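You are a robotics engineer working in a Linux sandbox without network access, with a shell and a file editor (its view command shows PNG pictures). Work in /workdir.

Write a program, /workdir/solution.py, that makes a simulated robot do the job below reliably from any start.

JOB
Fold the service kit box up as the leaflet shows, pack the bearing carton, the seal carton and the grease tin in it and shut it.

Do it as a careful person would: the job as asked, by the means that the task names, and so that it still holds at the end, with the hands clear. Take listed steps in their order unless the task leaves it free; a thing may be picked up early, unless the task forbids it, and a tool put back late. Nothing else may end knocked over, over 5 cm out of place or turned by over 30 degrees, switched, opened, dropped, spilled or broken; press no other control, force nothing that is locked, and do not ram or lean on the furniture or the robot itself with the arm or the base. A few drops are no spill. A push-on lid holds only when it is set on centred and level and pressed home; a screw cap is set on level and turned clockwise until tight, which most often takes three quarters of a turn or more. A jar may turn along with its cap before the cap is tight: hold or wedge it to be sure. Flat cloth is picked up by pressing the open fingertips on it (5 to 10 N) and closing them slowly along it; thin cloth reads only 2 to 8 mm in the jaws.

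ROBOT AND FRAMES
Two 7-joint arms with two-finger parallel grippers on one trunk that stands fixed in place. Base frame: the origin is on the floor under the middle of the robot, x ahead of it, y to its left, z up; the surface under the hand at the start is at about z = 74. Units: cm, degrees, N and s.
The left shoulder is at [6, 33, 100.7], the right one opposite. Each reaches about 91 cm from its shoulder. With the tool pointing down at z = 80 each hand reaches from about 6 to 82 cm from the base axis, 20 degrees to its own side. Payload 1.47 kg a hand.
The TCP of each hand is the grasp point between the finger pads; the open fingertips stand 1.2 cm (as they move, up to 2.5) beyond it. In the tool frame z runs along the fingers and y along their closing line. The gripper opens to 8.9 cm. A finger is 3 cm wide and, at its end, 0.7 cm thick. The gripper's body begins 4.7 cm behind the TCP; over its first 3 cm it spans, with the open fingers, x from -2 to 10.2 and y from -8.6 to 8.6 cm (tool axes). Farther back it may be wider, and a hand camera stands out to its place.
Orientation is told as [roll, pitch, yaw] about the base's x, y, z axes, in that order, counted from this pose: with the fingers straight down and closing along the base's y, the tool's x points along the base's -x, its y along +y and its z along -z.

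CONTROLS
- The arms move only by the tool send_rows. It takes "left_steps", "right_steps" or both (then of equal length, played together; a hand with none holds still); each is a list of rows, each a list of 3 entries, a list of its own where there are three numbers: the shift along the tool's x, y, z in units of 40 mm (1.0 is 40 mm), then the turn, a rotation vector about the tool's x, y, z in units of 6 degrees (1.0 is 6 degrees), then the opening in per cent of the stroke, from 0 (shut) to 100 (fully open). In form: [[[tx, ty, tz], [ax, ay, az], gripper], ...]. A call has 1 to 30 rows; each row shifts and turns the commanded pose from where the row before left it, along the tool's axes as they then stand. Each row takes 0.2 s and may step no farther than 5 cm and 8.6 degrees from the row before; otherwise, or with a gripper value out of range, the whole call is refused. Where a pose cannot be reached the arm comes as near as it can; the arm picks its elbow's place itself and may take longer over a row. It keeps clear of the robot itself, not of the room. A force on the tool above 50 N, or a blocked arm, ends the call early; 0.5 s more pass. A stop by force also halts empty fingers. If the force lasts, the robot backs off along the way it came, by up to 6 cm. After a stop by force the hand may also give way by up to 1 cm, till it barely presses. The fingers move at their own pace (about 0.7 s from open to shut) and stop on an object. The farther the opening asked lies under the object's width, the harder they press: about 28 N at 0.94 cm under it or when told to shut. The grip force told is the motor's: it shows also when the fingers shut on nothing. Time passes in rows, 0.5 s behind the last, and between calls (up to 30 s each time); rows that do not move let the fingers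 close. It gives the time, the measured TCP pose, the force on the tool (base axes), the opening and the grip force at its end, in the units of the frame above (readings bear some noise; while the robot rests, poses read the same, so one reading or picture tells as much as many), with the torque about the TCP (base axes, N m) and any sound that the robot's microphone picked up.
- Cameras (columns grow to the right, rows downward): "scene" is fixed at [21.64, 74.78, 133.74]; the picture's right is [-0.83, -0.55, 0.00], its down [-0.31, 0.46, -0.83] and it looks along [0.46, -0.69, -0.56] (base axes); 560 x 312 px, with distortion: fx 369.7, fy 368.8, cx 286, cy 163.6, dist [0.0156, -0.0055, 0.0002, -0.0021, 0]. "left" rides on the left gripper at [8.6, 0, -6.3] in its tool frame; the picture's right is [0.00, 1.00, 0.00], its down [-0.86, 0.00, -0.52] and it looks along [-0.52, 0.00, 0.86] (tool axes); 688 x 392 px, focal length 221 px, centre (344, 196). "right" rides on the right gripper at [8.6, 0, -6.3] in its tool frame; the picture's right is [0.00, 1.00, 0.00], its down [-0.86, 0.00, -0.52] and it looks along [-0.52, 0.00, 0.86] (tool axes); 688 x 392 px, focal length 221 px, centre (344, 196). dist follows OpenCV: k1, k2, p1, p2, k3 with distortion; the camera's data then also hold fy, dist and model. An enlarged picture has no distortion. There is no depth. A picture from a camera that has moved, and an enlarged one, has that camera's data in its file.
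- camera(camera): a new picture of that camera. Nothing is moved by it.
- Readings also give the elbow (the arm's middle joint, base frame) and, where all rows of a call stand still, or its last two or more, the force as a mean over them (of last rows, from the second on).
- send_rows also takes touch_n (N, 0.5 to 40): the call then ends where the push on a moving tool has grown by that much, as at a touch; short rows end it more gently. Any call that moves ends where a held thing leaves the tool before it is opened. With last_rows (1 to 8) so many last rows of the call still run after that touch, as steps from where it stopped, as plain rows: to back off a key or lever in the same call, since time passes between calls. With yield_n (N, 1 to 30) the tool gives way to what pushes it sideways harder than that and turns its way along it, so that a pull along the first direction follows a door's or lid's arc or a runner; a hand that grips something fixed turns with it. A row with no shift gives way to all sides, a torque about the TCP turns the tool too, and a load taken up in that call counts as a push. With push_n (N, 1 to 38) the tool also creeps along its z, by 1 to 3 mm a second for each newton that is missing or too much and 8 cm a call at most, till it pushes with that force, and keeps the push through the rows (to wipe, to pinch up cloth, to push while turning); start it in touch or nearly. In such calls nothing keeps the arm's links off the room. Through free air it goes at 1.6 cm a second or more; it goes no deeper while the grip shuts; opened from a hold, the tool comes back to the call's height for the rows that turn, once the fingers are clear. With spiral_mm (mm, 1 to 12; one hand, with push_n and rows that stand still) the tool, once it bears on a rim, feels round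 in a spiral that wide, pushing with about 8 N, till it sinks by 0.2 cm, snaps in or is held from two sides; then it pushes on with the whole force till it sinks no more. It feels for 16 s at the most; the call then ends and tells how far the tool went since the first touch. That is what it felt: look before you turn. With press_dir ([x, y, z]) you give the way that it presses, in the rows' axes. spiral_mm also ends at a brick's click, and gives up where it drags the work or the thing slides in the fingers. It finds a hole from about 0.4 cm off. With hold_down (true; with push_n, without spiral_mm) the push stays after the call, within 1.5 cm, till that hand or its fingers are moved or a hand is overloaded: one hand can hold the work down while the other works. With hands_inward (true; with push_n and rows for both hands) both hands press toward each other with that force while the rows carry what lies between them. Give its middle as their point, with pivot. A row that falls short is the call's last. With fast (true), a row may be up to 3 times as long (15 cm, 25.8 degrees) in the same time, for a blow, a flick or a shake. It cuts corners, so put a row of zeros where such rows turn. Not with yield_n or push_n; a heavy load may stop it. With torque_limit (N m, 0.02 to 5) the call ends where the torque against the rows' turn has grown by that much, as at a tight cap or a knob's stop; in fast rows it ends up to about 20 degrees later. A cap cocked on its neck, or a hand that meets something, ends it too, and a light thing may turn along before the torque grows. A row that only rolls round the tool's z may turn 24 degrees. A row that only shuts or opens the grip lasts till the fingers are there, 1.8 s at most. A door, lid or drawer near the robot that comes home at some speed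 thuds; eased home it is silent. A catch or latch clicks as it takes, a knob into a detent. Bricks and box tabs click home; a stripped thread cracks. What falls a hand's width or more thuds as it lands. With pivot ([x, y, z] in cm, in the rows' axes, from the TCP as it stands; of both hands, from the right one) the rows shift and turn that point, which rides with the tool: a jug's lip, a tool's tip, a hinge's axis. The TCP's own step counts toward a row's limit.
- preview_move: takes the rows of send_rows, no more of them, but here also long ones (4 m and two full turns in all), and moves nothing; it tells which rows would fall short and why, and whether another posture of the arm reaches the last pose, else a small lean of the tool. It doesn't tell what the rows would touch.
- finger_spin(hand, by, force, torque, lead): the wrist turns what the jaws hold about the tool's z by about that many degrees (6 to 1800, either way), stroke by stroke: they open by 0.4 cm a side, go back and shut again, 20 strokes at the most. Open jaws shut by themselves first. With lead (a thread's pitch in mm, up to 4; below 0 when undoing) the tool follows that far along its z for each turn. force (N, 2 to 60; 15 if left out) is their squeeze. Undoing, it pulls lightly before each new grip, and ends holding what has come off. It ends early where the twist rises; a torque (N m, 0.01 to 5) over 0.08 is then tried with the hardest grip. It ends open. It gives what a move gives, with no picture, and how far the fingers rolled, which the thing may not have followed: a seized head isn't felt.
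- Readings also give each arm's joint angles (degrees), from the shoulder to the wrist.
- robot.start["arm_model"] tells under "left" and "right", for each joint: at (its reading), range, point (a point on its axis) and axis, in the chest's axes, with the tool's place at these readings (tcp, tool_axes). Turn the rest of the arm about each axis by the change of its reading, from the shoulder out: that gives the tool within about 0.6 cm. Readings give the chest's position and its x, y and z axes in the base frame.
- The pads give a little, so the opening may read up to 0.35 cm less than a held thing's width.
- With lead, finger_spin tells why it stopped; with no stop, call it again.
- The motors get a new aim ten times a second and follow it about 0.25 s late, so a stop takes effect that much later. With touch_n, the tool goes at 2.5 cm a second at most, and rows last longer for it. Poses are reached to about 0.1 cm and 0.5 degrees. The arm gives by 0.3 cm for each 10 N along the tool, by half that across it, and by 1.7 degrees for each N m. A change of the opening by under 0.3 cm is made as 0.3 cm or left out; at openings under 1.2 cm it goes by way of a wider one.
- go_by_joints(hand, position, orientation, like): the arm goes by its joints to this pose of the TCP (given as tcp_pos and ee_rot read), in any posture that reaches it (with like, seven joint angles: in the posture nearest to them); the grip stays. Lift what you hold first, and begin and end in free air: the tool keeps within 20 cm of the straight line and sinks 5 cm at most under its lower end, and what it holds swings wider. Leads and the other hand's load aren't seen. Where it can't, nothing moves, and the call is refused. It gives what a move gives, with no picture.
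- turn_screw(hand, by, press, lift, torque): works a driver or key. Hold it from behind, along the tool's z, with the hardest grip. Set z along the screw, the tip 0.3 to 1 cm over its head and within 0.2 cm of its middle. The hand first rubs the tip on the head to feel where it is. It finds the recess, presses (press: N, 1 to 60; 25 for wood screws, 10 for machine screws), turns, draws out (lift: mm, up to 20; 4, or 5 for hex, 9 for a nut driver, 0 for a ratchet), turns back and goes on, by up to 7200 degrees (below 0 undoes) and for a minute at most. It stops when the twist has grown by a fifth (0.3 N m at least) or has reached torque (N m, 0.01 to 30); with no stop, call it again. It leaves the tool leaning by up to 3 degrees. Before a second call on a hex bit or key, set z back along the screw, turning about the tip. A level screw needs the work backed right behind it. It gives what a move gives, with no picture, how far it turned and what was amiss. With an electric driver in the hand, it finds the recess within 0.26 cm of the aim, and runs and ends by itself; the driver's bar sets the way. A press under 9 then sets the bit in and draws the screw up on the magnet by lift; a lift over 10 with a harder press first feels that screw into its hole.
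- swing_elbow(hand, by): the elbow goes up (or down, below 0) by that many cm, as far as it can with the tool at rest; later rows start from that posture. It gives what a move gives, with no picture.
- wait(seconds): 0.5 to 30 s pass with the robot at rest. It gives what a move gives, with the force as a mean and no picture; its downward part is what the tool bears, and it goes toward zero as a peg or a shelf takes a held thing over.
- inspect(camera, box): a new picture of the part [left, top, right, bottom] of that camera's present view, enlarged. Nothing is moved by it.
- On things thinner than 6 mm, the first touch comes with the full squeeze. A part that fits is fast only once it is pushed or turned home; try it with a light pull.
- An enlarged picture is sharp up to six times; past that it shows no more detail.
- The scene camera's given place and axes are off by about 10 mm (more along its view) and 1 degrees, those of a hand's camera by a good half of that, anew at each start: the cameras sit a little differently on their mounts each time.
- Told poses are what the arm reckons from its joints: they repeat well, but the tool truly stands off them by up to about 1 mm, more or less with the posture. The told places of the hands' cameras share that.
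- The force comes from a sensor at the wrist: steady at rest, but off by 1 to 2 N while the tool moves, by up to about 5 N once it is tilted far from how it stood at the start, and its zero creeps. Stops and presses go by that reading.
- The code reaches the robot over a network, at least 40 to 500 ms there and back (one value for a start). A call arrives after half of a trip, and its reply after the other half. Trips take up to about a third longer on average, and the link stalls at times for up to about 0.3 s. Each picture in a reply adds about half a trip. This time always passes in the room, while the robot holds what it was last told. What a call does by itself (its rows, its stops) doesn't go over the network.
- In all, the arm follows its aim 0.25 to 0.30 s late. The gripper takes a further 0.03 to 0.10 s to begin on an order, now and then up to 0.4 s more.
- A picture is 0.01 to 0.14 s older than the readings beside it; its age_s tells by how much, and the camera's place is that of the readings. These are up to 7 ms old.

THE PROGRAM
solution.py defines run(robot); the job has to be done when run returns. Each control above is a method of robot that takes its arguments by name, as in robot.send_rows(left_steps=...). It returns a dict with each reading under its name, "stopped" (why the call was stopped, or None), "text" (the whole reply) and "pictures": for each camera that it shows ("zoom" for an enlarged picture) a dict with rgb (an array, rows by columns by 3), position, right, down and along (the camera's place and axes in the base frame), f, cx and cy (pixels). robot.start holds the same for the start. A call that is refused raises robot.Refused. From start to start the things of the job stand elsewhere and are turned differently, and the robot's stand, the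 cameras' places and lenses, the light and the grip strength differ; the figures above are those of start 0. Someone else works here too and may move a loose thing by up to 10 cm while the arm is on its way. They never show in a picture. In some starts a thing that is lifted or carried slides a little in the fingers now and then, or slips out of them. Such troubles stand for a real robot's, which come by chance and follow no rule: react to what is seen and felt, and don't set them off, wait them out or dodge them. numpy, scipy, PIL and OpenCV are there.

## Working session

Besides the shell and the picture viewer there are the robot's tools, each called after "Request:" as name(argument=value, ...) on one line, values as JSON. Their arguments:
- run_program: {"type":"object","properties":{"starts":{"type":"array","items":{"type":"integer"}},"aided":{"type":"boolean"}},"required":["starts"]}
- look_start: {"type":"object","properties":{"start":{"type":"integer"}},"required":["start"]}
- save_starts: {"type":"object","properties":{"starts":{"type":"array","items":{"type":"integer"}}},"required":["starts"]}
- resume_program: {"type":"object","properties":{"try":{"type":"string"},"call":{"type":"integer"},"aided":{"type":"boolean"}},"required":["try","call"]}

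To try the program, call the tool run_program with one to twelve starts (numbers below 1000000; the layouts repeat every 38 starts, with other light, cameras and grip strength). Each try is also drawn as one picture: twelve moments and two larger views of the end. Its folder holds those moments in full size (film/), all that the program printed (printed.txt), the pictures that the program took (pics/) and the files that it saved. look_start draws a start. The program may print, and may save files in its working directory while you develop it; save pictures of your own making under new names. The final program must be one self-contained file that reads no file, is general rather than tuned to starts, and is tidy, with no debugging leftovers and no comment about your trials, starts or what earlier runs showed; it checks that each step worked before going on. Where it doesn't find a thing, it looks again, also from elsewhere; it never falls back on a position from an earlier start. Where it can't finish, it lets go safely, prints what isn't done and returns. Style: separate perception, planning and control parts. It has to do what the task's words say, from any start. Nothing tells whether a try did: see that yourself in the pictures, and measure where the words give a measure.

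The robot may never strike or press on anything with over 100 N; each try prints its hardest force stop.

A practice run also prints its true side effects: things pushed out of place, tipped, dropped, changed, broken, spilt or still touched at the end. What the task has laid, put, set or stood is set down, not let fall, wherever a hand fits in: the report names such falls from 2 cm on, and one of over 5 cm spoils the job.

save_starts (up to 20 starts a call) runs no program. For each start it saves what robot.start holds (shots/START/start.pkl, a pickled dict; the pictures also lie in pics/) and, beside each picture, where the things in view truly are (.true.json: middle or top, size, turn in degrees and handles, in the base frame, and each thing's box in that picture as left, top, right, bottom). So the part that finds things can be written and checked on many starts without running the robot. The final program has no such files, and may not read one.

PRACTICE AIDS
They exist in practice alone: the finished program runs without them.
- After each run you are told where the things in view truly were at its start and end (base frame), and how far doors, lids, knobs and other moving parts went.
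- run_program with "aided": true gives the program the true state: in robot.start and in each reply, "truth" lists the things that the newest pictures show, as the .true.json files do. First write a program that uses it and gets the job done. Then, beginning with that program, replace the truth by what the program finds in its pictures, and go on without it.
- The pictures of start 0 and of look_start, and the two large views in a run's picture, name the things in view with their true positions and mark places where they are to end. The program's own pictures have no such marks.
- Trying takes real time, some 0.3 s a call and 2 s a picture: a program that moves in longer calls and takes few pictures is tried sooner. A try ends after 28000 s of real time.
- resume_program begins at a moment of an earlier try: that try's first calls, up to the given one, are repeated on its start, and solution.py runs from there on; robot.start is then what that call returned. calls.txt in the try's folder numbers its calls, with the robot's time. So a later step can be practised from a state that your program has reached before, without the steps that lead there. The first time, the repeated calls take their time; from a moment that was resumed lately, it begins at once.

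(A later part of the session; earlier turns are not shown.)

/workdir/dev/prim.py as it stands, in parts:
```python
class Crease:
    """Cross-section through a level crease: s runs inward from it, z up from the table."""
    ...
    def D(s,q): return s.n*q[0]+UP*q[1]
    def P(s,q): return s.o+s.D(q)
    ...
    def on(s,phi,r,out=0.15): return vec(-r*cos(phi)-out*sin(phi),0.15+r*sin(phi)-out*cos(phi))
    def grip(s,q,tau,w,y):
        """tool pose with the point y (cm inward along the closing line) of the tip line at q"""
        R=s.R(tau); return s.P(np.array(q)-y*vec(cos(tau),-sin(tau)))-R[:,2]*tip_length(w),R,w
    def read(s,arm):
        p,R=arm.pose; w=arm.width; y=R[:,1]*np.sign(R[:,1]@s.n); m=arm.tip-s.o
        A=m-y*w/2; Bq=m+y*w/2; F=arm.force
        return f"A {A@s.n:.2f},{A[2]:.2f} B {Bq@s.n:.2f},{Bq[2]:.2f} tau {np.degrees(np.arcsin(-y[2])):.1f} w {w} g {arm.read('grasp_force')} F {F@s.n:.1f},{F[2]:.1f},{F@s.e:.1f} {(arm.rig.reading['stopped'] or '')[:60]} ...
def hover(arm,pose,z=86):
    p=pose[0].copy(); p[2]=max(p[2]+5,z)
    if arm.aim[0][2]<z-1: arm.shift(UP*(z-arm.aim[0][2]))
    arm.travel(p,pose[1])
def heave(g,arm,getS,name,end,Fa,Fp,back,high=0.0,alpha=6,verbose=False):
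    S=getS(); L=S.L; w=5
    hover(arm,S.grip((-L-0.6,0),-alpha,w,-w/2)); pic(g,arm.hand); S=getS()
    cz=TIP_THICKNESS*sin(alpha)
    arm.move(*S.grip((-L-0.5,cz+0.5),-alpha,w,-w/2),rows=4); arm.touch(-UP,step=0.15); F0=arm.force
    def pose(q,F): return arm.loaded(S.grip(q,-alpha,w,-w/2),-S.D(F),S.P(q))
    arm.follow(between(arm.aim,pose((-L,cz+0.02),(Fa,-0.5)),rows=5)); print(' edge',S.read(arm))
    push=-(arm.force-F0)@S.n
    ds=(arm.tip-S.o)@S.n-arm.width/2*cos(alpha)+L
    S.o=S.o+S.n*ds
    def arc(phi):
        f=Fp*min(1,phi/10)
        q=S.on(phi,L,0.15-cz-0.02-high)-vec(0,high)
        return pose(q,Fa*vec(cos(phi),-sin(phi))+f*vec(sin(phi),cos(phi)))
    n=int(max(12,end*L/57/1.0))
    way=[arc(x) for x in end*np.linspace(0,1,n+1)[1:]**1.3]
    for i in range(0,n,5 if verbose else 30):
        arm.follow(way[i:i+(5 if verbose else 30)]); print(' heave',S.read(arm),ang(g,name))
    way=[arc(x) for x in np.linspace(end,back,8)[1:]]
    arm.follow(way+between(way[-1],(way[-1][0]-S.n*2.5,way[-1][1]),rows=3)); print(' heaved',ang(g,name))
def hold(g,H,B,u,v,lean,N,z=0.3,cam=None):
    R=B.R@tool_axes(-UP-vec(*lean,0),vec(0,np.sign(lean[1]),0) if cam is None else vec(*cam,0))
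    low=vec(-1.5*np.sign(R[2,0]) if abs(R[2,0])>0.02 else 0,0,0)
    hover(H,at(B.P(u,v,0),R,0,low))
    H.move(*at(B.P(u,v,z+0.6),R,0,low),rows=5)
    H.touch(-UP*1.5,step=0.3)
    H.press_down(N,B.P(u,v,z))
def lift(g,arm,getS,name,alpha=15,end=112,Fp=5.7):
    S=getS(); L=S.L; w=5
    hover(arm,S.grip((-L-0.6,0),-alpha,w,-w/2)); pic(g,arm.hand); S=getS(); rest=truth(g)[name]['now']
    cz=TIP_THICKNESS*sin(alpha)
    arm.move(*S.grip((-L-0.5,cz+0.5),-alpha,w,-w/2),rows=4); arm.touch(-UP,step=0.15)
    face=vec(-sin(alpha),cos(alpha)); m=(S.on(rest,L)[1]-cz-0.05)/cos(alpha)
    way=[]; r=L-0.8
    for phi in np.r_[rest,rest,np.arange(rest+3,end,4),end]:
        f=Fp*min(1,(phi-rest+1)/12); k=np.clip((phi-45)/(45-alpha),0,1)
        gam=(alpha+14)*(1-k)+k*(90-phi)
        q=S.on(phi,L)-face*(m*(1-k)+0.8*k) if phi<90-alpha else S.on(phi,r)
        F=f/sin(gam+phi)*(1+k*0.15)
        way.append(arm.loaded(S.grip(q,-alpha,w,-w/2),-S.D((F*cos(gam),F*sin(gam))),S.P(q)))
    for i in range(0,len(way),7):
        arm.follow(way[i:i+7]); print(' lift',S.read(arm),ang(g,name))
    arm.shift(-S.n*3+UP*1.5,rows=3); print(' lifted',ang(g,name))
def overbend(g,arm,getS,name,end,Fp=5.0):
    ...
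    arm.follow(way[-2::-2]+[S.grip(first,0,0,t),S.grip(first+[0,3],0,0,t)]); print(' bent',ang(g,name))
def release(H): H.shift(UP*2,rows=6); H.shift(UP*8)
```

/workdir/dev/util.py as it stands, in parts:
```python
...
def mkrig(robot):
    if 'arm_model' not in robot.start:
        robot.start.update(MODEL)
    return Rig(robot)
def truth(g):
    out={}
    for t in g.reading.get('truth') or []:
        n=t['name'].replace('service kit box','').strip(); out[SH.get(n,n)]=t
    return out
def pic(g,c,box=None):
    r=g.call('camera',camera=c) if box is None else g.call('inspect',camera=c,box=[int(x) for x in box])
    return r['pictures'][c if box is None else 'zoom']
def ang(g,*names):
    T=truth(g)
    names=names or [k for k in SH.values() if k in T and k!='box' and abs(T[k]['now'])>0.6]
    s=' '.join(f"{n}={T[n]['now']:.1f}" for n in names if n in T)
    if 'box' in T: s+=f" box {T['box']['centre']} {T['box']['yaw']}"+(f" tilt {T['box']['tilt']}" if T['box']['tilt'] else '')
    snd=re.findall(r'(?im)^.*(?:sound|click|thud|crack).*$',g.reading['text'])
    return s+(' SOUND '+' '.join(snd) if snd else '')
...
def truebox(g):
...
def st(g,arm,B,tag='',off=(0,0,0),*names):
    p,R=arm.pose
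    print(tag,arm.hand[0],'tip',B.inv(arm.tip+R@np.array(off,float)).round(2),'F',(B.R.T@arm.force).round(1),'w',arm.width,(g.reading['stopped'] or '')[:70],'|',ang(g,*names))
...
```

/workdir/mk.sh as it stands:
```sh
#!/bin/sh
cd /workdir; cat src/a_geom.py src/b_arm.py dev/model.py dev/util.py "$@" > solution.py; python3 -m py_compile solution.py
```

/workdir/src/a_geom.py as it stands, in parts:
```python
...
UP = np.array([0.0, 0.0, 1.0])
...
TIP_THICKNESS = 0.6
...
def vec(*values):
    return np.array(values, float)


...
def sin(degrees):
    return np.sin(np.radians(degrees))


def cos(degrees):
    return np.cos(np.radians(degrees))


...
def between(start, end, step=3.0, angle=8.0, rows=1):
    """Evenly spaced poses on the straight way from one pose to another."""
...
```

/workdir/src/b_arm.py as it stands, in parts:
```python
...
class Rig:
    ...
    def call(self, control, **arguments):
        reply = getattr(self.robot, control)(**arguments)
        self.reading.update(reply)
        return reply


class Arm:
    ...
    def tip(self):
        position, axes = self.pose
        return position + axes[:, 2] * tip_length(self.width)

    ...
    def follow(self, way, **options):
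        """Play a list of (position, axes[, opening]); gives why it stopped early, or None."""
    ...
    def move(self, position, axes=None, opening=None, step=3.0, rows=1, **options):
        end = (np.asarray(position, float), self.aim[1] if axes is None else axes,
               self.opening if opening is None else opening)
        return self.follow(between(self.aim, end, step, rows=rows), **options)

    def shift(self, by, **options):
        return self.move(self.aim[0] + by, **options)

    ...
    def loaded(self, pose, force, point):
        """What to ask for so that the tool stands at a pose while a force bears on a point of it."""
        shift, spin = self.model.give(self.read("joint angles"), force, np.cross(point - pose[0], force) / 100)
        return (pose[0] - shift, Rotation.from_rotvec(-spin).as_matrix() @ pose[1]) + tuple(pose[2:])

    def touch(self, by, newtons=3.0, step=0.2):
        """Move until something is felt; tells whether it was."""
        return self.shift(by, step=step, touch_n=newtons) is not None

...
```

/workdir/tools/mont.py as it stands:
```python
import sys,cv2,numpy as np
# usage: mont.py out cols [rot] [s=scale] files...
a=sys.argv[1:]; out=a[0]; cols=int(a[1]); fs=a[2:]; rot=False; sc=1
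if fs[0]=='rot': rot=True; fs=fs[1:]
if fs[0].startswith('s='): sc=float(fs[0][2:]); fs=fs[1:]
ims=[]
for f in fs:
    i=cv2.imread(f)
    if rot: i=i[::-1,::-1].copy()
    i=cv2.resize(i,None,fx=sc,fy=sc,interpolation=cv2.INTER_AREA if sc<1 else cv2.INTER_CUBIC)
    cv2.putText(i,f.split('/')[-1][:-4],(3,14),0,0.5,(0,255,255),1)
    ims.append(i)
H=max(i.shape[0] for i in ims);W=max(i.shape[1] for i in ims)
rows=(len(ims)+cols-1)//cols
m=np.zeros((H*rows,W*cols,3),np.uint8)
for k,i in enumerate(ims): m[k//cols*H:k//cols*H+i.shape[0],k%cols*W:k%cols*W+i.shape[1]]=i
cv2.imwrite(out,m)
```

Request:
run_program(starts=[33], aided=true)

```text
start 33: the program ran to its end; ended at 149 s after 82 calls; force stops 0; side effects: kit box is still touched; picture: runs/025_start33/film.png
truly, at the start (base frame, cm): service kit box middle [53.2, -4.5, 74.1], turned -7.0 degrees; bearing carton middle [48.8, -34.0, 74.8], turned 114.0 degrees; service kit box inside top [53.3, -4.3, 74.3], turned -7.0 degrees; seal carton middle [58.8, -47.4, 74.8], turned 176.0 degrees; grease tin middle [73.7, 26.6, 74.9], turned 94.0 degrees; service kit box left back ear middle [43.5, 6.8, 74.1], turned to 0.0 degrees (shut 90.0, open 0.0); service kit box left lid wing middle [45.5, 16.5, 74.1], turned to 0.0 degrees (shut 90.0, open 0.0); service kit box left side middle [42.3, -3.1, 74.1], turned to 0.0 degrees (shut 90.0, open 0.0); service kit box back wall middle [54.4, 5.6, 74.1], turned to -0.0 degrees (shut 90.0, open 0.0); service kit box lid middle [55.6, 15.0, 74.1], turned to 0.0 degrees (shut 90.0, open 0.0); service kit box left front ear middle [41.1, -13.2, 74.1], turned to 0.0 degrees (shut 90.0, open 0.0); service kit box inner wall middle [51.5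, -18.9, 74.1], turned to 0.0 degrees (shut 90.0, open 0.0); service kit box wall top middle [51.8, -16.7, 74.1], turned to 0.0 degrees (shut 90.0, open 0.0); service kit box front wall middle [52.1, -14.5, 74.1], turned to -0.0 degrees (shut 90.0, open 0.0); service kit box lid flap middle [56.6, 24.1, 74.1], turned to 0.0 degrees (shut 90.0, open 0.0); service kit box right lid wing middle [65.7, 14.1, 74.1], turned to 0.0 degrees (shut 90.0, open 0.0)
truly, at the end (base frame, cm): service kit box middle [51.9, -4.0, 74.1], turned -8.0 degrees; bearing carton middle [48.8, -34.0, 74.8], turned 114.0 degrees; service kit box inside top [51.9, -3.8, 74.3], turned -8.0 degrees; seal carton middle [58.8, -47.4, 74.8], turned 176.0 degrees; grease tin middle [73.7, 26.6, 74.9], turned 94.0 degrees; service kit box right side middle [62.8, -5.6, 74.1], turned to -0.0 degrees (shut 90.0, open 0.0); service kit box left side middle [42.0, -2.6, 75.9], turned to 64.0 degrees (shut 90.0, open 0.0); service kit box back wall middle [53.3, 6.0, 74.1], turned to 0.0 degrees (shut 90.0, open 0.0); service kit box left back ear middle [43.4, 7.3, 75.8], turned to -0.6 degrees (shut 90.0, open 0.0); service kit box right front ear middle [61.4, -15.6, 74.2], turned to 0.1 degrees (shut 90.0, open 0.0); service kit box right back ear middle [64.2, 4.3, 74.2], turned to 0.2 degrees (shut 90.0, open 0.0); service kit box front wall middle [50.5, -14.0, 74.2], turned to 0.4 degrees (shut 90.0, open 0.0); service kit box left front ear middle [40.6, -12.6, 75.8], turned to -0.6 degrees (shut 90.0, open 0.0); service kit box wall top middle [50.1, -16.2, 74.2], turned to -0.0 degrees (shut 90.0, open 0.0); service kit box lid middle [54.7, 15.4, 74.2], turned to -0.0 degrees (shut 90.0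, open 0.0); service kit box inner wall middle [49.8, -18.4, 74.2], turned to -0.0 degrees (shut 90.0, open 0.0)
truly, parts that move: service kit box left back ear turns from 90 (shut) to 0 (open) degrees: 0 at the start, -10.1 to 0.8 on the way, -0.6 at the end; service kit box left lid wing turns from 90 (shut) to 0 (open) degrees: 0 at the start, 0 to 3 on the way, 1.4 at the end; service kit box left side turns from 90 (shut) to 0 (open) degrees: 0 at the start, -0.1 to 140 on the way, 64 at the end; service kit box back wall turns from 90 (shut) to 0 (open) degrees: -0 at the start, -0 to 10.2 on the way, 0 at the end; service kit box lid turns from 90 (shut) to 0 (open) degrees: 0 at the start, 0 to 0.6 on the way, -0 at the end; service kit box left front ear turns from 90 (shut) to 0 (open) degrees: 0 at the start, -10.1 to 0.3 on the way, -0.6 at the end; service kit box inner wall turns from 90 (shut) to 0 (open) degrees: 0 at the start, 0 to 0 on the way, -0 at the end; service kit box wall top turns from 90 (shut) to 0 (open) degrees: 0 at the start, 0 to 0 on the way, -0 at the end
7.15,13.66 B -12.19,14.22 tau -6.5 w 5.0 g 0.1 F 0.1,-0.1,-0.5  RS=-0.1 box [53.3, -4.5, 74.2] -7.0
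 heaved RS=-0.1 box [53.3, -4.5, 74.2] -7.0
 box [52.7, -4.1, 74.2] -7.0
hold l tip [-11.71  -0.84   0.77] F [ 0.5 -1.  24.5] w 0.0  |  box [52.7, -4.1, 74.2] -7.0
 edge A -22.04,0.10 B -16.99,0.62 tau -5.9 w 5.08 g 3.2 F -5.3,1.9,0.2 
 heave A -21.60,3.90 B -16.52,4.42 tau -5.8 w 5.11 g 3.8 F -8.1,0.1,-0.6  LS=9.4 box [52.6, -4.1, 75.7] -7.0 tilt 10
 heave A -19.93,9.27 B -14.82,9.76 tau -5.5 w 5.14 g 5.1 F -9.2,2.2,-0.7  LS=23.1 box [51.9, -4.1, 77.9] -7.0 tilt 24
 heave A -17.26,13.68 B -12.07,14.15 tau -5.1 w 5.21 g 5.8 F -9.9,5.2,-0.1  LS=36.3 box [50.9, -4.0, 79.7] -7.0 tilt 37
 heaved LS=5.8 box [52.7, -4.1, 75.1] -7.0 tilt 6
LS=10.4 RS=1.3 LBE=0.8 FW=1.1 LW=1.5 box [52.5, -4.2, 74.2] -7.0
hold l tip [2.98 2.13 0.87] F [-0.2 -0.1 29.9] w 0.0  | LS=10.4 RS=1.3 LBE=0.8 FW=1.1 box [52.6, -4.2, 74.1] -7.0
 lift A -3.17,1.46 B 1.77,2.78 tau -15.0 w 5.11 g 2.7 F -6.0,-1.8,-0.5  LS=30.1 box [52.6, -4.2, 74.1] -7.0
 lift A -2.01,2.75 B 2.89,4.06 tau -15.0 w 5.08 g 2.4 F -5.0,-1.8,-0.1  LS=56.5 box [52.6, -4.2, 74.1] -7.0
 lift A -0.23,3.26 B 4.68,4.57 tau -15.0 w 5.08 g 2.4 F -4.8,0.9,0.0  LS=87.0 box [52.6, -4.2, 74.1] -7.0
 lift A 1.19,3.07 B 6.10,4.40 tau -15.2 w 5.08 g 2.3 F -4.2,2.9,-1.1  LS=112.7 box [52.6, -4.2, 74.1] -7.0
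 lifted LS=55.8 box [52.6, -4.2, 74.1] -7.0
 over A 1.92,2.22 B 1.92,2.22 tau 0.0 w 0.0 g 19.7 F -7.3,8.9,0.6  LS=140.0 box [52.6, -4.2, 74.1] -7.0
 bent LS=64.0 box [52.6, -4.2, 74.1] -7.0
hold l tip [-3.08  2.16  0.84] F [ 0.1 -0.6 30.8] w 0.0  | LS=64.0 RS=1.3 LW=1.4 box [52.0, -3.9, 74.1] -7.0
 lift A -3.18,1.38 B 1.76,2.11 tau -8.4 w 5.0 g 0.1 F -0.2,-0.3,-0.3  RS=0.6 box [52.0, -3.9, 74.1] -7.0
 lift A -2.34,2.90 B 2.61,3.63 tau -8.4 w 5.0 g 0.0 F -0.1,0.0,-0.0  RS=0.6 box [52.0, -3.9, 74.1] -7.0
 lift A -0.57,3.12 B 4.37,3.85 tau -8.4 w 5.0 g 0.0 F -0.2,0.0,0.2  RS=0.6 box [52.0, -3.9, 74.1] -7.0
 lift A 1.12,2.74 B 6.06,3.47 tau -8.4 w 5.0 g 0.1 F 0.1,0.1,0.0  RS=0.6 box [52.0, -3.9, 74.1] -7.0
 lift A 1.48,2.49 B 6.42,3.27 tau -8.9 w 5.0 g 0.0 F -0.1,0.1,-0.2  RS=0.6 box [52.0, -3.9, 74.1] -7.0
 lifted RS=0.6 box [52.0, -3.9, 74.1] -7.0
 over A 2.14,1.92 B 2.14,1.92 tau -0.5 w 0.0 g 20.9 F -0.3,0.0,-0.0  RS=0.1 box [52.0, -3.9, 74.1] -8.0
 bent RS=-0.0 box [52.0, -3.9, 74.1] -8.0
 over A 2.49,1.21 B 2.49,1.21 tau -0.2 w 0.0 g 20.9 F -0.1,-0.6,-0.1  RS=0.1 box [51.9, -4.0, 74.1] -8.0
 bent RS=-0.0 box [51.9, -4.0, 74.1] -8.0
```

```bash
cd /workdir; head -7 runs/025_start33/printed.txt; python3 tools/mont.py v/a.png 3 s=0.7 runs/025_start33/film/0[1-6]*.png
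```

```text
hold l tip [11.64 -0.92  0.81] F [ 0.4 -0.3 25. ] w 0.0  |  box [53.3, -4.5, 74.1] -7.0
 edge A -21.72,0.34 B -16.71,0.90 tau -6.4 w 5.04 g 1.8 F -2.4,4.2,0.2 
 heave A -21.32,4.07 B -16.36,4.65 tau -6.6 w 5.0 g 0.0 F 0.3,-0.2,-0.3  RS=-0.1 box [53.3, -4.5, 74.2] -7.0
 heave A -19.78,9.35 B -14.81,9.91 tau -6.5 w 5.0 g 0.0 F 0.3,0.1,-0.2  RS=-0.1 box [53.3, -4.5, 74.2] -7.0
 heave A -17.15,13.66 B -12.19,14.22 tau -6.5 w 5.0 g 0.1 F 0.1,-0.1,-0.5  RS=-0.1 box [53.3, -4.5, 74.2] -7.0
 heaved RS=-0.1 box [53.3, -4.5, 74.2] -7.0
 box [52.7, -4.1, 74.2] -7.0
```

View /workdir/v/a.png

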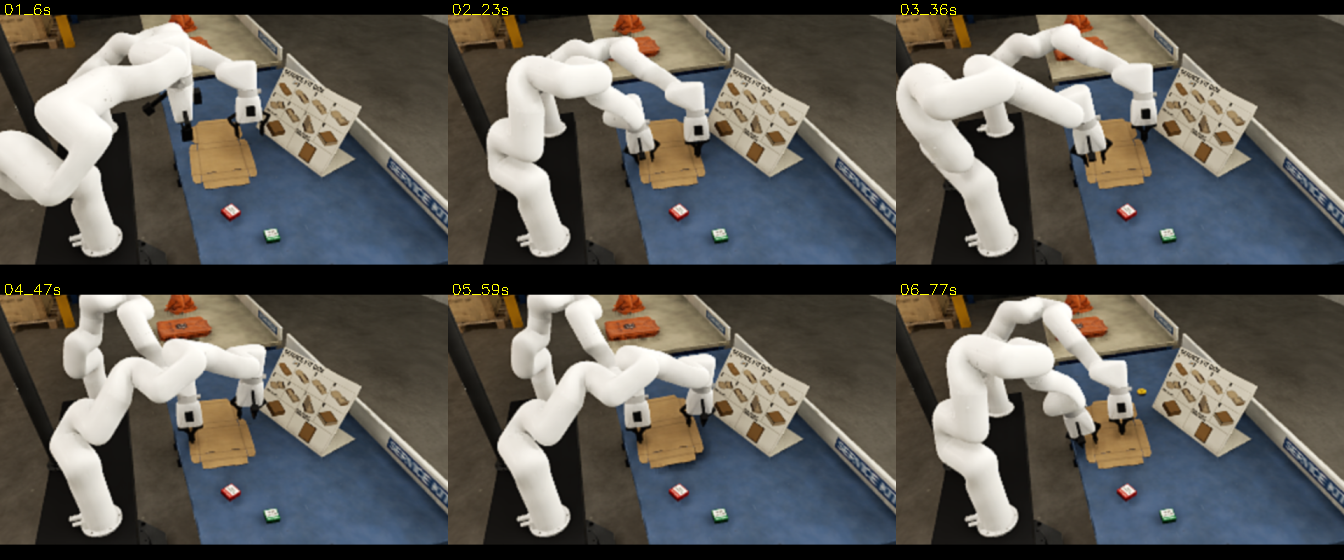

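```bash
cd /workdir; sed -n 40,62p runs/025_start33/calls.txt | tr '\n' ';'; cat > dev/e11.py <<'EOF'
def run(robot):
    g=mkrig(robot); W,H=g.arms['right'],g.arms['left']
    pic(g,'right'); B=truebox(g); print(ang(g))
    S=Crease(B.P(-9.15,-2,0),B.D(1,0,0),B.D(0,-1,0),3.8); r=3.2; t=TIP_THICKNESS
    def to(phi,F):
        q=S.on(phi,r); W.follow(between(W.aim,W.loaded(S.grip(q,0,0,t),-S.D((F*sin(phi),F*cos(phi))),S.P(q)),step=0.5))
    def rd():
        a=truth(g)['LS']['now']; F=W.force-F0; c=W.tip+S.n*t-S.o
        return f"{a:.0f}:{(-(F@S.n)*(c[2]-0.15)+F[2]*(c@S.n))/100:.3f}"
    first=S.on(55,r)-vec(0.9,0)
    W.move(*S.grip(first+[0,3],0,0,t)); W.move(*S.grip(first,0,0,t)); F0=W.force
    out=[]
    for phi in (60,66,75,85,95,105,115):
        to(phi,3*(phi-55)/60); out.append(rd())
    for k in range(3): g.call('wait',seconds=10); out.append(rd())
    for phi in (110,100,90,80,70,60,50):
        to(phi,2*(phi-55)/60); out.append(rd())
    print(*out); out=[]
    for k in range(4):
        for phi in (80,100,117,100,80,50): to(phi,3*(phi-55)/60)
        out.append(rd())
    print(*out)
    g.call('wait',seconds=30); print(rd())
EOF
./mk.sh dev/prim.py dev/e11.py
```

```text
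40 71.2 s send_rows;41 73.9 s go_by_joints;42 74.0 s camera;43 75.6 s send_rows;44 77.2 s send_rows;45 79.3 s send_rows;46 81.3 s send_rows;47 83.3 s send_rows;48 85.3 s send_rows;49 86.6 s send_rows;50 88.0 s send_rows;51 89.0 s send_rows;52 90.6 s send_rows;53 93.8 s send_rows;54 96.1 s send_rows;55 97.9 s send_rows;56 99.7 s send_rows;57 101.1 s send_rows;58 102.5 s go_by_joints;59 104.1 s send_rows;60 105.5 s send_rows;61 106.9 s send_rows;62 107.9 s send_rows;
```

Request:
resume_program(try="runs/025_start33", call=50, aided=true)

```text
start 33: the program ran to its end; ended at 196 s after 45 calls; force stops 0; side effects: kit box is still touched; kit box left side is still touched; picture: runs/026_start33/film.png
truly, at the start (base frame, cm): service kit box middle [53.2, -4.5, 74.1], turned -7.0 degrees; bearing carton middle [48.8, -34.0, 74.8], turned 114.0 degrees; service kit box inside top [53.3, -4.3, 74.3], turned -7.0 degrees; seal carton middle [58.8, -47.4, 74.8], turned 176.0 degrees; grease tin middle [73.7, 26.6, 74.9], turned 94.0 degrees; service kit box left back ear middle [43.5, 6.8, 74.1], turned to 0.0 degrees (shut 90.0, open 0.0); service kit box left lid wing middle [45.5, 16.5, 74.1], turned to 0.0 degrees (shut 90.0, open 0.0); service kit box left side middle [42.3, -3.1, 74.1], turned to 0.0 degrees (shut 90.0, open 0.0); service kit box back wall middle [54.4, 5.6, 74.1], turned to -0.0 degrees (shut 90.0, open 0.0); service kit box lid middle [55.6, 15.0, 74.1], turned to 0.0 degrees (shut 90.0, open 0.0); service kit box left front ear middle [41.1, -13.2, 74.1], turned to 0.0 degrees (shut 90.0, open 0.0); service kit box inner wall middle [51.5, -18.9, 74.1], turned to 0.0 degrees (shut 90.0, open 0.0); service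 kit box wall top middle [51.8, -16.7, 74.1], turned to 0.0 degrees (shut 90.0, open 0.0); service kit box front wall middle [52.1, -14.5, 74.1], turned to -0.0 degrees (shut 90.0, open 0.0); service kit box lid flap middle [56.6, 24.1, 74.1], turned to 0.0 degrees (shut 90.0, open 0.0); service kit box right lid wing middle [65.7, 14.1, 74.1], turned to 0.0 degrees (shut 90.0, open 0.0)
truly, at the end (base frame, cm): service kit box middle [52.7, -4.2, 74.1], turned -7.0 degrees; bearing carton middle [48.8, -34.0, 74.8], turned 114.0 degrees; service kit box inside top [52.7, -4.1, 74.3], turned -7.0 degrees; seal carton middle [58.8, -47.4, 74.8], turned 176.0 degrees; grease tin middle [73.7, 26.6, 74.9], turned 94.0 degrees; service kit box left side middle [42.6, -3.0, 75.7], turned to 56.5 degrees (shut 90.0, open 0.0); service kit box back wall middle [53.9, 5.8, 74.1], turned to 0.0 degrees (shut 90.0, open 0.0); service kit box left front ear middle [41.3, -13.1, 75.7], turned to 0.3 degrees (shut 90.0, open 0.0); service kit box right side middle [63.7, -5.6, 74.2], turned to 1.3 degrees (shut 90.0, open 0.0); service kit box right back ear middle [64.9, 4.3, 74.2], turned to 0.2 degrees (shut 90.0, open 0.0); service kit box left back ear middle [43.9, 6.9, 75.7], turned to 0.7 degrees (shut 90.0, open 0.0); service kit box front wall middle [51.4, -14.2, 74.2], turned to 1.1 degrees (shut 90.0, open 0.0); service kit box right front ear middle [62.4, -15.7, 74.2], turned to 0.1 degrees (shut 90.0, open 0.0); service kit box wall top middle [51.2, -16.5, 74.2], turned to -0.0 degrees (shut 90.0, open 0.0); service kit box lid middle [55.1, 15.2, 74.1], turned to -0.0 degrees (shut 90.0, open 0.0); service kit box inner wall middle [50.9, -18.6, 74.3], turned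 to -0.0 degrees (shut 90.0, open 0.0)
truly, parts that move: service kit box left back ear turns from 90 (shut) to 0 (open) degrees: 0 at the start, 0 to 0.8 on the way, 0.7 at the end; service kit box left lid wing turns from 90 (shut) to 0 (open) degrees: 0 at the start, 0 to 3 on the way, 1.5 at the end; service kit box left side turns from 90 (shut) to 0 (open) degrees: 0 at the start, -0.1 to 116.3 on the way, 56.5 at the end; service kit box back wall turns from 90 (shut) to 0 (open) degrees: -0 at the start, -0 to 10.2 on the way, 0 at the end; service kit box lid turns from 90 (shut) to 0 (open) degrees: 0 at the start, 0 to 0.6 on the way, -0 at the end; service kit box left front ear turns from 90 (shut) to 0 (open) degrees: 0 at the start, 0 to 0.3 on the way, 0.3 at the end; service kit box inner wall turns from 90 (shut) to 0 (open) degrees: 0 at the start, 0 to 0 on the way, -0 at the end; service kit box wall top turns from 90 (shut) to 0 (open) degrees: 0 at the start, 0 to 0 on the way, -0 at the end
LS=55.7 RS=1.3 LBE=0.8 FW=1.1 box [52.6, -4.2, 74.1] -7.0
65:0.039 70:0.058 78:0.065 87:0.091 96:0.103 105:0.123 115:0.141 116:0.125 116:0.127 116:0.117 110:0.083 100:0.061 91:0.041 82:0.023 73:0.009 66:0.000 58:-0.023
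57:-0.042 57:-0.047 57:-0.039 57:-0.058
56:-0.057
```

```bash
cd /workdir; python3 - <<'EOF'
s=open('dev/prim.py').read()
s=s.replace("arm.move(*S.grip((-L-0.5,cz+0.5),-alpha,w,-w/2),rows=4); arm.touch(-UP,step=0.15); F0=arm.force","arm.move(*S.grip((-L-0.5,cz+1),-alpha,w,-w/2),rows=4); F0=arm.force; arm.move(*S.grip((-L-0.5,cz-0.04),-alpha,w,-w/2),rows=3)")
s=s.replace("arm.move(*S.grip((-L-0.5,cz+0.5),-alpha,w,-w/2),rows=4); arm.touch(-UP,step=0.15)","arm.move(*S.grip((-L-0.5,cz+1),-alpha,w,-w/2),rows=4); arm.move(*S.grip((-L-0.5,cz),-alpha,w,-w/2),rows=3)")
s=s.replace("    for i in range(0,len(way),7):\n        arm.follow(way[i:i+7]);","    for i in range(0,len(way),15):\n        arm.follow(way[i:i+15]);")
s=s.replace("def release(H): H.shift(UP*2,rows=6); H.shift(UP*8)","def release(H): H.shift(UP*1.0,rows=3); H.shift(UP*9,rows=8)")
open('dev/prim.py','w').write(s)
EOF
cat > dev/e12.py <<'EOF'
def run(robot):
    g=mkrig(robot); W,H=g.arms['right'],g.arms['left']
    pic(g,'scene')
    def wing(k,v=20,L=3.15,d=1):
        def f():
            B=truebox(g); return Crease(B.P(8.7*k,v,0),B.D(-k*d,0,0),B.D(0,1,0),L)
        return f
    H.shift(vec(5,25,0))
    hold(g,W,truebox(g),-10.8,19.5,(0,-0.35),25); st(g,W,truebox(g),'hold')
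    heave(g,H,wing(-1,20,20.55,-1),'LW',45,5,1.2,15)
    H.shift(vec(0,15,6)); release(W); print(ang(g))
    hold(g,W,truebox(g),3,16,(0,-0.4),30); st(g,W,truebox(g),'hold')
    lift(g,H,wing(-1,21),'LW',end=100,Fp=6.4)
    for a in (120,140,155,168): overbend(g,H,wing(-1,21),'LW',a)
EOF
./mk.sh dev/prim.py dev/e12.py
```

```text
(no output)
```

Request:
run_program(starts=[33], aided=true)

```text
start 33: the program ran to its end; ended at 101 s after 49 calls; force stops 0; side effects: kit box lid is still touched; picture: runs/027_start33/film.png
truly, at the start (base frame, cm): service kit box middle [53.2, -4.5, 74.1], turned -7.0 degrees; bearing carton middle [48.8, -34.0, 74.8], turned 114.0 degrees; service kit box inside top [53.3, -4.3, 74.3], turned -7.0 degrees; seal carton middle [58.8, -47.4, 74.8], turned 176.0 degrees; grease tin middle [73.7, 26.6, 74.9], turned 94.0 degrees; service kit box left back ear middle [43.5, 6.8, 74.1], turned to 0.0 degrees (shut 90.0, open 0.0); service kit box left lid wing middle [45.5, 16.5, 74.1], turned to 0.0 degrees (shut 90.0, open 0.0); service kit box left side middle [42.3, -3.1, 74.1], turned to 0.0 degrees (shut 90.0, open 0.0); service kit box back wall middle [54.4, 5.6, 74.1], turned to -0.0 degrees (shut 90.0, open 0.0); service kit box lid middle [55.6, 15.0, 74.1], turned to 0.0 degrees (shut 90.0, open 0.0); service kit box left front ear middle [41.1, -13.2, 74.1], turned to 0.0 degrees (shut 90.0, open 0.0); service kit box inner wall middle [51.5, -18.9, 74.1], turned to 0.0 degrees (shut 90.0, open 0.0); service kit box wall top middle [51.8, -16.7, 74.1], turned to 0.0 degrees (shut 90.0, open 0.0); service kit box front wall middle [52.1, -14.5, 74.1], turned to -0.0 degrees (shut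 90.0, open 0.0); service kit box lid flap middle [56.6, 24.1, 74.1], turned to 0.0 degrees (shut 90.0, open 0.0); service kit box right lid wing middle [65.7, 14.1, 74.1], turned to 0.0 degrees (shut 90.0, open 0.0)
truly, at the end (base frame, cm): service kit box middle [53.1, -4.8, 74.2], turned -6.0 degrees; bearing carton middle [48.8, -34.0, 74.8], turned 114.0 degrees; service kit box inside top [53.1, -4.7, 74.3], turned -6.0 degrees; seal carton middle [58.8, -47.4, 74.8], turned 176.0 degrees; grease tin middle [73.7, 26.6, 74.9], turned 94.0 degrees; service kit box lid middle [55.2, 14.7, 74.1], turned to 0.1 degrees (shut 90.0, open 0.0); service kit box left lid wing middle [45.2, 16.0, 74.1], turned to 0.0 degrees (shut 90.0, open 0.0); service kit box back wall middle [54.2, 5.2, 74.1], turned to -0.1 degrees (shut 90.0, open 0.0); service kit box right lid wing middle [65.3, 13.8, 74.2], turned to 1.2 degrees (shut 90.0, open 0.0); service kit box right back ear middle [65.2, 3.9, 74.2], turned to 0.4 degrees (shut 90.0, open 0.0); service kit box left back ear middle [43.2, 6.3, 74.2], turned to 1.0 degrees (shut 90.0, open 0.0); service kit box lid flap middle [56.2, 23.7, 74.1], turned to 0.0 degrees (shut 90.0, open 0.0); service kit box right side middle [64.1, -6.0, 74.1], turned to 0.0 degrees (shut 90.0, open 0.0); service kit box left side middle [42.1, -3.6, 74.2], turned to 0.7 degrees (shut 90.0, open 0.0); service kit box front wall middle [52.0, -14.9, 74.2], turned to 0.0 degrees (shut 90.0, open 0.0); service kit box right front ear middle [63.0, -16.1, 74.2], turned to 0.1 degrees (shut 90.0, open 0.0)
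truly, parts that move: service kit box left back ear turns from 90 (shut) to 0 (open) degrees: 0 at the start, 0 to 1 on the way, 1 at the end; service kit box left lid wing turns from 90 (shut) to 0 (open) degrees: 0 at the start, -0.1 to 0.5 on the way, 0 at the end; service kit box left side turns from 90 (shut) to 0 (open) degrees: 0 at the start, 0 to 0.7 on the way, 0.7 at the end; service kit box back wall turns from 90 (shut) to 0 (open) degrees: -0 at the start, -0.1 to -0 on the way, -0.1 at the end; service kit box lid turns from 90 (shut) to 0 (open) degrees: 0 at the start, 0 to 0.1 on the way, 0.1 at the end; service kit box left front ear turns from 90 (shut) to 0 (open) degrees: 0 at the start, 0 to 0 on the way, 0 at the end; service kit box inner wall turns from 90 (shut) to 0 (open) degrees: 0 at the start, 0 to 0 on the way, 0 at the end; service kit box wall top turns from 90 (shut) to 0 (open) degrees: 0 at the start, 0 to 0 on the way, 0 at the end
hold r tip [-10.8   20.89   0.78] F [ 0.3  0.4 24.8] w 0.0  |  box [53.3, -4.4, 74.2] -7.0
 edge A -20.51,0.13 B -15.50,0.64 tau -5.8 w 5.04 g 2.0 F -2.4,3.6,-0.4 
 heave A -14.25,14.28 B -9.28,14.86 tau -6.6 w 5.0 g 0.0 F 0.1,-0.1,-0.2  LW=-0.1 box [53.3, -4.4, 74.2] -7.0
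 heaved LW=-0.1 box [53.3, -4.4, 74.2] -7.0
LS=0.7 LBE=1.0 RW=1.2 box [53.1, -4.9, 74.2] -6.0
hold r tip [ 3.03 17.3   0.82] F [-0.1  0.6 30.2] w 0.0  | LS=0.7 LBE=1.0 RW=1.2 box [53.1, -4.8, 74.2] -6.0
 lift A -1.53,2.85 B 3.27,4.21 tau -15.9 w 5.0 g 0.2 F 0.3,0.5,0.2  LW=0.0 box [53.1, -4.8, 74.2] -6.0
 lift A 0.73,2.64 B 5.54,4.00 tau -15.9 w 5.0 g 0.0 F 0.0,0.1,-0.3  LW=0.0 box [53.1, -4.8, 74.2] -6.0
 lifted LW=0.0 box [53.1, -4.8, 74.2] -6.0
 over A 0.75,2.41 B 0.75,2.41 tau -0.6 w 0.0 g 20.2 F -0.3,0.0,-0.4  LW=0.4 box [53.1, -4.8, 74.2] -6.0
 bent LW=0.0 box [53.1, -4.8, 74.2] -6.0
 over A 1.39,1.77 B 1.39,1.77 tau -0.2 w 0.0 g 20.2 F -0.1,0.0,-0.3  LW=0.5 box [53.1, -4.8, 74.2] -6.0
 bent LW=0.0 box [53.1, -4.8, 74.2] -6.0
 over A 1.68,1.13 B 1.68,1.13 tau -0.2 w 0.0 g 20.2 F -0.3,0.0,-0.3  LW=0.5 box [53.1, -4.8, 74.2] -6.0
 bent LW=0.0 box [53.1, -4.8, 74.2] -6.0
 over A 1.84,0.52 B 1.84,0.52 tau -0.1 w 0.0 g 20.5 F -0.3,0.0,-0.4  LW=0.5 box [53.1, -4.8, 74.2] -6.0
 bent LW=0.0 box [53.1, -4.8, 74.2] -6.0
```

```bash
cd /workdir; python3 - <<'EOF'
s=open('dev/prim.py').read()
a=s.index('def heave('); b=s.index('def hold(')
s=s[:a]+'''def heave(g,arm,getS,name,end,Fa,Fp,back,high=0.0,alpha=6,verbose=False):
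    S=getS(); L=S.L; w=5
    hover(arm,S.grip((-L-0.6,0),-alpha,w,-w/2)); pic(g,arm.hand); S=getS()
    cz=TIP_THICKNESS*sin(alpha)
    corner=lambda:(arm.tip-S.o)@S.n-arm.width/2*cos(alpha)
    arm.move(*S.grip((-L-0.5,cz+1),-alpha,w,-w/2),rows=4); F0=arm.force; arm.move(*S.grip((-L-0.5,cz-0.1),-alpha,w,-w/2),rows=3)
    z=arm.tip[2]-arm.width/2*sin(alpha)-S.o[2]; print(' down',S.read(arm))
    S.o=S.o+UP*(z-cz)
    def pose(q,F): return arm.loaded(S.grip(q,-alpha,w,-w/2),-S.D(F),S.P(q))
    for _ in range(4):
        arm.follow(between(arm.aim,pose((-L,cz+0.04),(Fa,0)),rows=3)); print(' edge',S.read(arm))
        push=-(arm.force-F0)@S.n
        S.o=S.o+S.n*(Fa-push)*0.07
        if abs(Fa-push)<0.8: break
    def arc(phi):
        f=Fp*min(1,phi/10)
        q=S.on(phi,L,0.15-cz-0.04-high)-vec(0,high)
        return pose(q,Fa*vec(cos(phi),-sin(phi))+f*vec(sin(phi),cos(phi)))
    n=int(max(12,end*L/57/1.0))
    way=[arc(x) for x in end*np.linspace(0,1,n+1)[1:]**1.3]
    for i in range(0,n,5 if verbose else 30):
        arm.follow(way[i:i+(5 if verbose else 30)]); print(' heave',S.read(arm),ang(g,name))
    way=[arc(x) for x in np.linspace(end,back,8)[1:]]
    arm.follow(way+between(way[-1],(way[-1][0]-S.n*2.5,way[-1][1]),rows=3)); print(' heaved',ang(g,name))
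    if truth(g)[name]['now']<3: raise SystemExit
'''+s[b:]
open('dev/prim.py','w').write(s)
EOF
./mk.sh dev/prim.py dev/e12.py
```

```text
(no output)
```

Request:
run_program(starts=[33], aided=true)

```text
start 33: the program crashed; ended at 28 s after 15 calls; force stops 1, the hardest at 50 N; side effects: kit box left dust is still touched; picture: runs/028_start33/film.png
truly, at the start (base frame, cm): service kit box middle [53.2, -4.5, 74.1], turned -7.0 degrees; bearing carton middle [48.8, -34.0, 74.8], turned 114.0 degrees; service kit box inside top [53.3, -4.3, 74.3], turned -7.0 degrees; seal carton middle [58.8, -47.4, 74.8], turned 176.0 degrees; grease tin middle [73.7, 26.6, 74.9], turned 94.0 degrees; service kit box left back ear middle [43.5, 6.8, 74.1], turned to 0.0 degrees (shut 90.0, open 0.0); service kit box left lid wing middle [45.5, 16.5, 74.1], turned to 0.0 degrees (shut 90.0, open 0.0); service kit box left side middle [42.3, -3.1, 74.1], turned to 0.0 degrees (shut 90.0, open 0.0); service kit box back wall middle [54.4, 5.6, 74.1], turned to -0.0 degrees (shut 90.0, open 0.0); service kit box lid middle [55.6, 15.0, 74.1], turned to 0.0 degrees (shut 90.0, open 0.0); service kit box left front ear middle [41.1, -13.2, 74.1], turned to 0.0 degrees (shut 90.0, open 0.0); service kit box inner wall middle [51.5, -18.9, 74.1], turned to 0.0 degrees (shut 90.0, open 0.0); service kit box wall top middle [51.8, -16.7, 74.1], turned to 0.0 degrees (shut 90.0, open 0.0); service kit box front wall middle [52.1, -14.5, 74.1], turned to -0.0 degrees (shut 90.0, open 0.0); service kit box lid flap middle [56.6, 24.1, 74.1], turned to 0.0 degrees (shut 90.0, open 0.0); service kit box right lid wing middle [65.7, 14.1, 74.1], turned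 to 0.0 degrees (shut 90.0, open 0.0)
truly, at the end (base frame, cm): service kit box middle [53.2, -4.6, 74.2], turned -7.0 degrees; bearing carton middle [48.8, -34.0, 74.8], turned 114.0 degrees; service kit box inside top [53.2, -4.4, 74.3], turned -7.0 degrees; seal carton middle [58.8, -47.4, 74.8], turned 176.0 degrees; grease tin middle [73.7, 26.6, 74.9], turned 94.0 degrees; service kit box left lid wing middle [45.6, 16.4, 74.1], turned to -0.0 degrees (shut 90.0, open 0.0); service kit box right lid wing middle [65.7, 13.9, 74.2], turned to 0.9 degrees (shut 90.0, open 0.0); service kit box left back ear middle [43.5, 6.7, 74.2], turned to 1.3 degrees (shut 90.0, open 0.0); service kit box lid middle [55.6, 14.9, 74.1], turned to 0.0 degrees (shut 90.0, open 0.0); service kit box right back ear middle [65.4, 4.0, 74.2], turned to 0.1 degrees (shut 90.0, open 0.0); service kit box lid flap middle [56.8, 23.9, 74.2], turned to 0.0 degrees (shut 90.0, open 0.0); service kit box back wall middle [54.4, 5.4, 74.1], turned to 0.1 degrees (shut 90.0, open 0.0); service kit box left side middle [42.2, -3.2, 74.2], turned to 0.4 degrees (shut 90.0, open 0.0); service kit box right side middle [64.2, -6.0, 74.2], turned to 0.2 degrees (shut 90.0, open 0.0); service kit box left front ear middle [41.0, -13.3, 74.2], turned to -0.1 degrees (shut 90.0, open 0.0); leaflet middle [90.1, -3.4, 87.3], turned -72.0 degrees
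truly, parts that move: service kit box left back ear turns from 90 (shut) to 0 (open) degrees: 0 at the start, 0 to 1.3 on the way, 1.3 at the end; service kit box left lid wing turns from 90 (shut) to 0 (open) degrees: 0 at the start, -0.1 to 0 on the way, -0 at the end; service kit box left side turns from 90 (shut) to 0 (open) degrees: 0 at the start, 0 to 0.4 on the way, 0.4 at the end; service kit box back wall turns from 90 (shut) to 0 (open) degrees: -0 at the start, -0 to 0.1 on the way, 0.1 at the end; service kit box lid turns from 90 (shut) to 0 (open) degrees: 0 at the start, 0 to 0 on the way, 0 at the end; service kit box left front ear turns from 90 (shut) to 0 (open) degrees: 0 at the start, -0.1 to 0 on the way, -0.1 at the end; service kit box inner wall turns from 90 (shut) to 0 (open) degrees: 0 at the start, 0 to 0 on the way, 0 at the end; service kit box wall top turns from 90 (shut) to 0 (open) degrees: 0 at the start, 0 to 0 on the way, 0 at the end
hold r tip [-10.77  20.87   0.75] F [ 0.3  0.3 24.9] w 0.0  |  box [53.3, -4.4, 74.2] -7.0
 down A -21.05,0.14 B -16.08,0.65 tau -5.9 w 5.0 g 0.1 F 0.7,2.0,0.1 
 edge A -20.34,0.07 B -15.32,0.59 tau -6.0 w 5.04 g 1.8 F -2.4,1.2,-0.4 
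 edge A -20.51,0.07 B -15.46,0.59 tau -5.9 w 5.08 g 3.4 F -5.5,0.1,-1.1 
 heave A -19.21,6.62 B -14.24,7.15 tau -6.1 w 5.0 g 0.1 F 0.2,0.2,-0.2 stopped in row 10 (right hand): the force on the tool passed LW=-0.0 box [53.2, -4.6, 74.2] -7.0
Traceback (most recent call last):
  File "solution.py", line 377, in run
    heave(g,H,wing(-1,20,20.55,-1),'LW',45,5,1.2,15)
    ~~~~~^^^^^^^^^^^^^^^^^^^^^^^^^^^^^^^^^^^^^^^^^^^
  File "solution.py", line 332, in heave
    arm.follow(way+between(way[-1],(way[-1][0]-S.n*2.5,way[-1][1]),rows=3)); print(' heaved',ang(g,name))
    ~~~~~~~~~~^^^^^^^^^^^^^^^^^^^^^^^^^^^^^^^^^^^^^^^^^^^^^^^^^^^^^^^^^^^^^
  File "solution.py", line 185, in follow
    stopped = self.rig.call("send_rows", **{self.hand + "_steps": rows}, **options)["stopped"]
              ~~~~~~~~~~~~~^^^^^^^^^^^^^^^^^^^^^^^^^^^^^^^^^^^^^^^^^^^^^^^^^^^^^^^^
  File "solution.py", line 135, in call
    reply = getattr(self.robot, control)(**arguments)
Refused: row 1 steps farther than a row can; nothing moved
```

```bash
cd /workdir; cat runs/028_start33/calls.txt | tr '\n' ';'; python3 tools/mont.py v/a.png 2 runs/028_start33/film/0[89]*.png runs/028_start33/film/1*.png
```

```text
1 0.1 s camera;2 2.6 s send_rows;3 8.8 s go_by_joints;4 10.5 s send_rows;5 11.9 s send_rows;6 13.3 s send_rows;7 14.3 s send_rows;8 20.4 s go_by_joints;9 20.6 s camera;10 22.1 s send_rows;11 23.3 s send_rows;12 24.5 s send_rows;13 25.7 s send_rows;14 28.3 s send_rows;
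```

View /workdir/v/a.png

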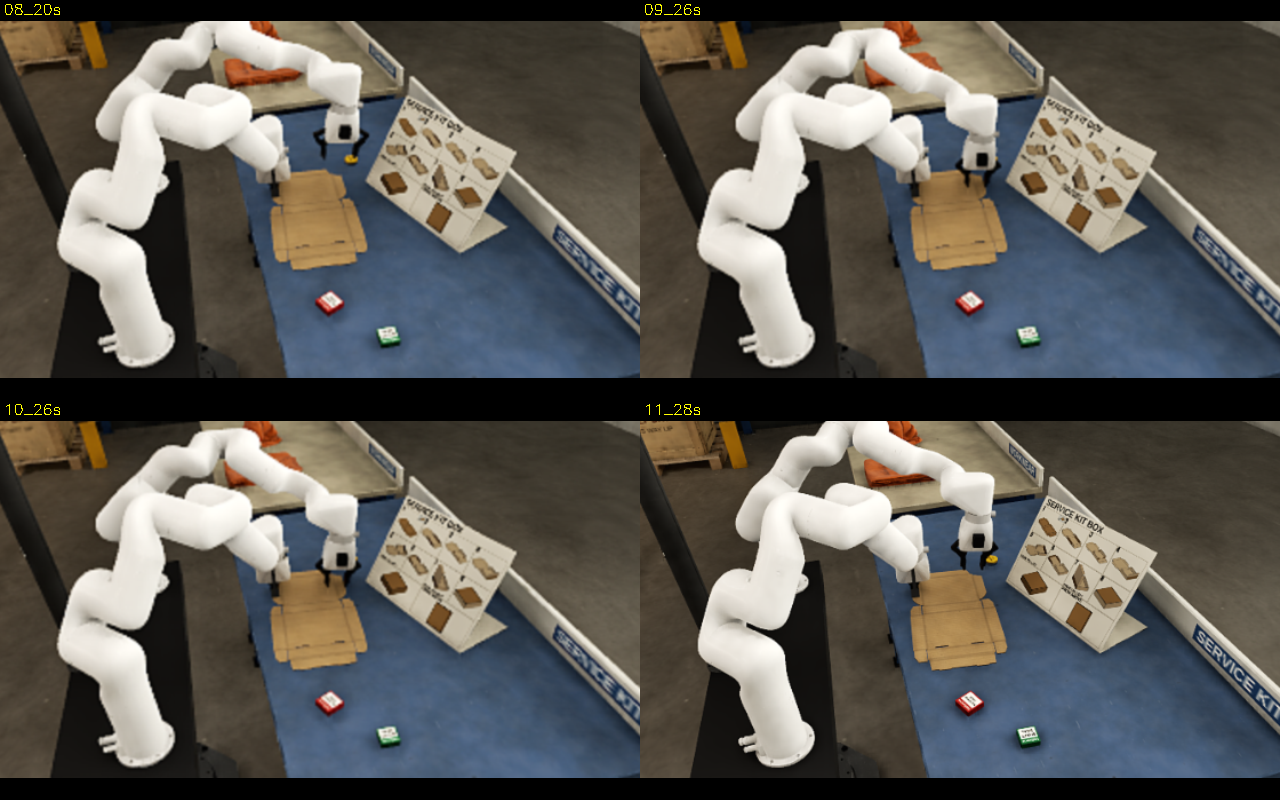

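```bash
cd /workdir; cat > dev/e13.py <<'EOF'
def run(robot):
    g=mkrig(robot); W,H=g.arms['right'],g.arms['left']
    pic(g,'left'); B=truebox(g)
    S=Crease(B.P(-8.7,20,0),B.D(-1,0,0),B.D(0,1,0),20.55)
    H.aim=H.loaded(H.pose,H.force,H.tip)[:2]; H.opening=5
    for k,dz in enumerate((0.1,0.1,0.1,0.15,0.2,0.3,0.5,1,2,2)):
        H.shift(UP*dz); print(S.read(H),ang(g,'RW','LW'),W.force,W.pose[0],W.read('joint angles') if k%3==0 else '')
    print(g.reading['text'][:300])
EOF
./mk.sh dev/prim.py dev/e13.py
```

```text
(no output)
```

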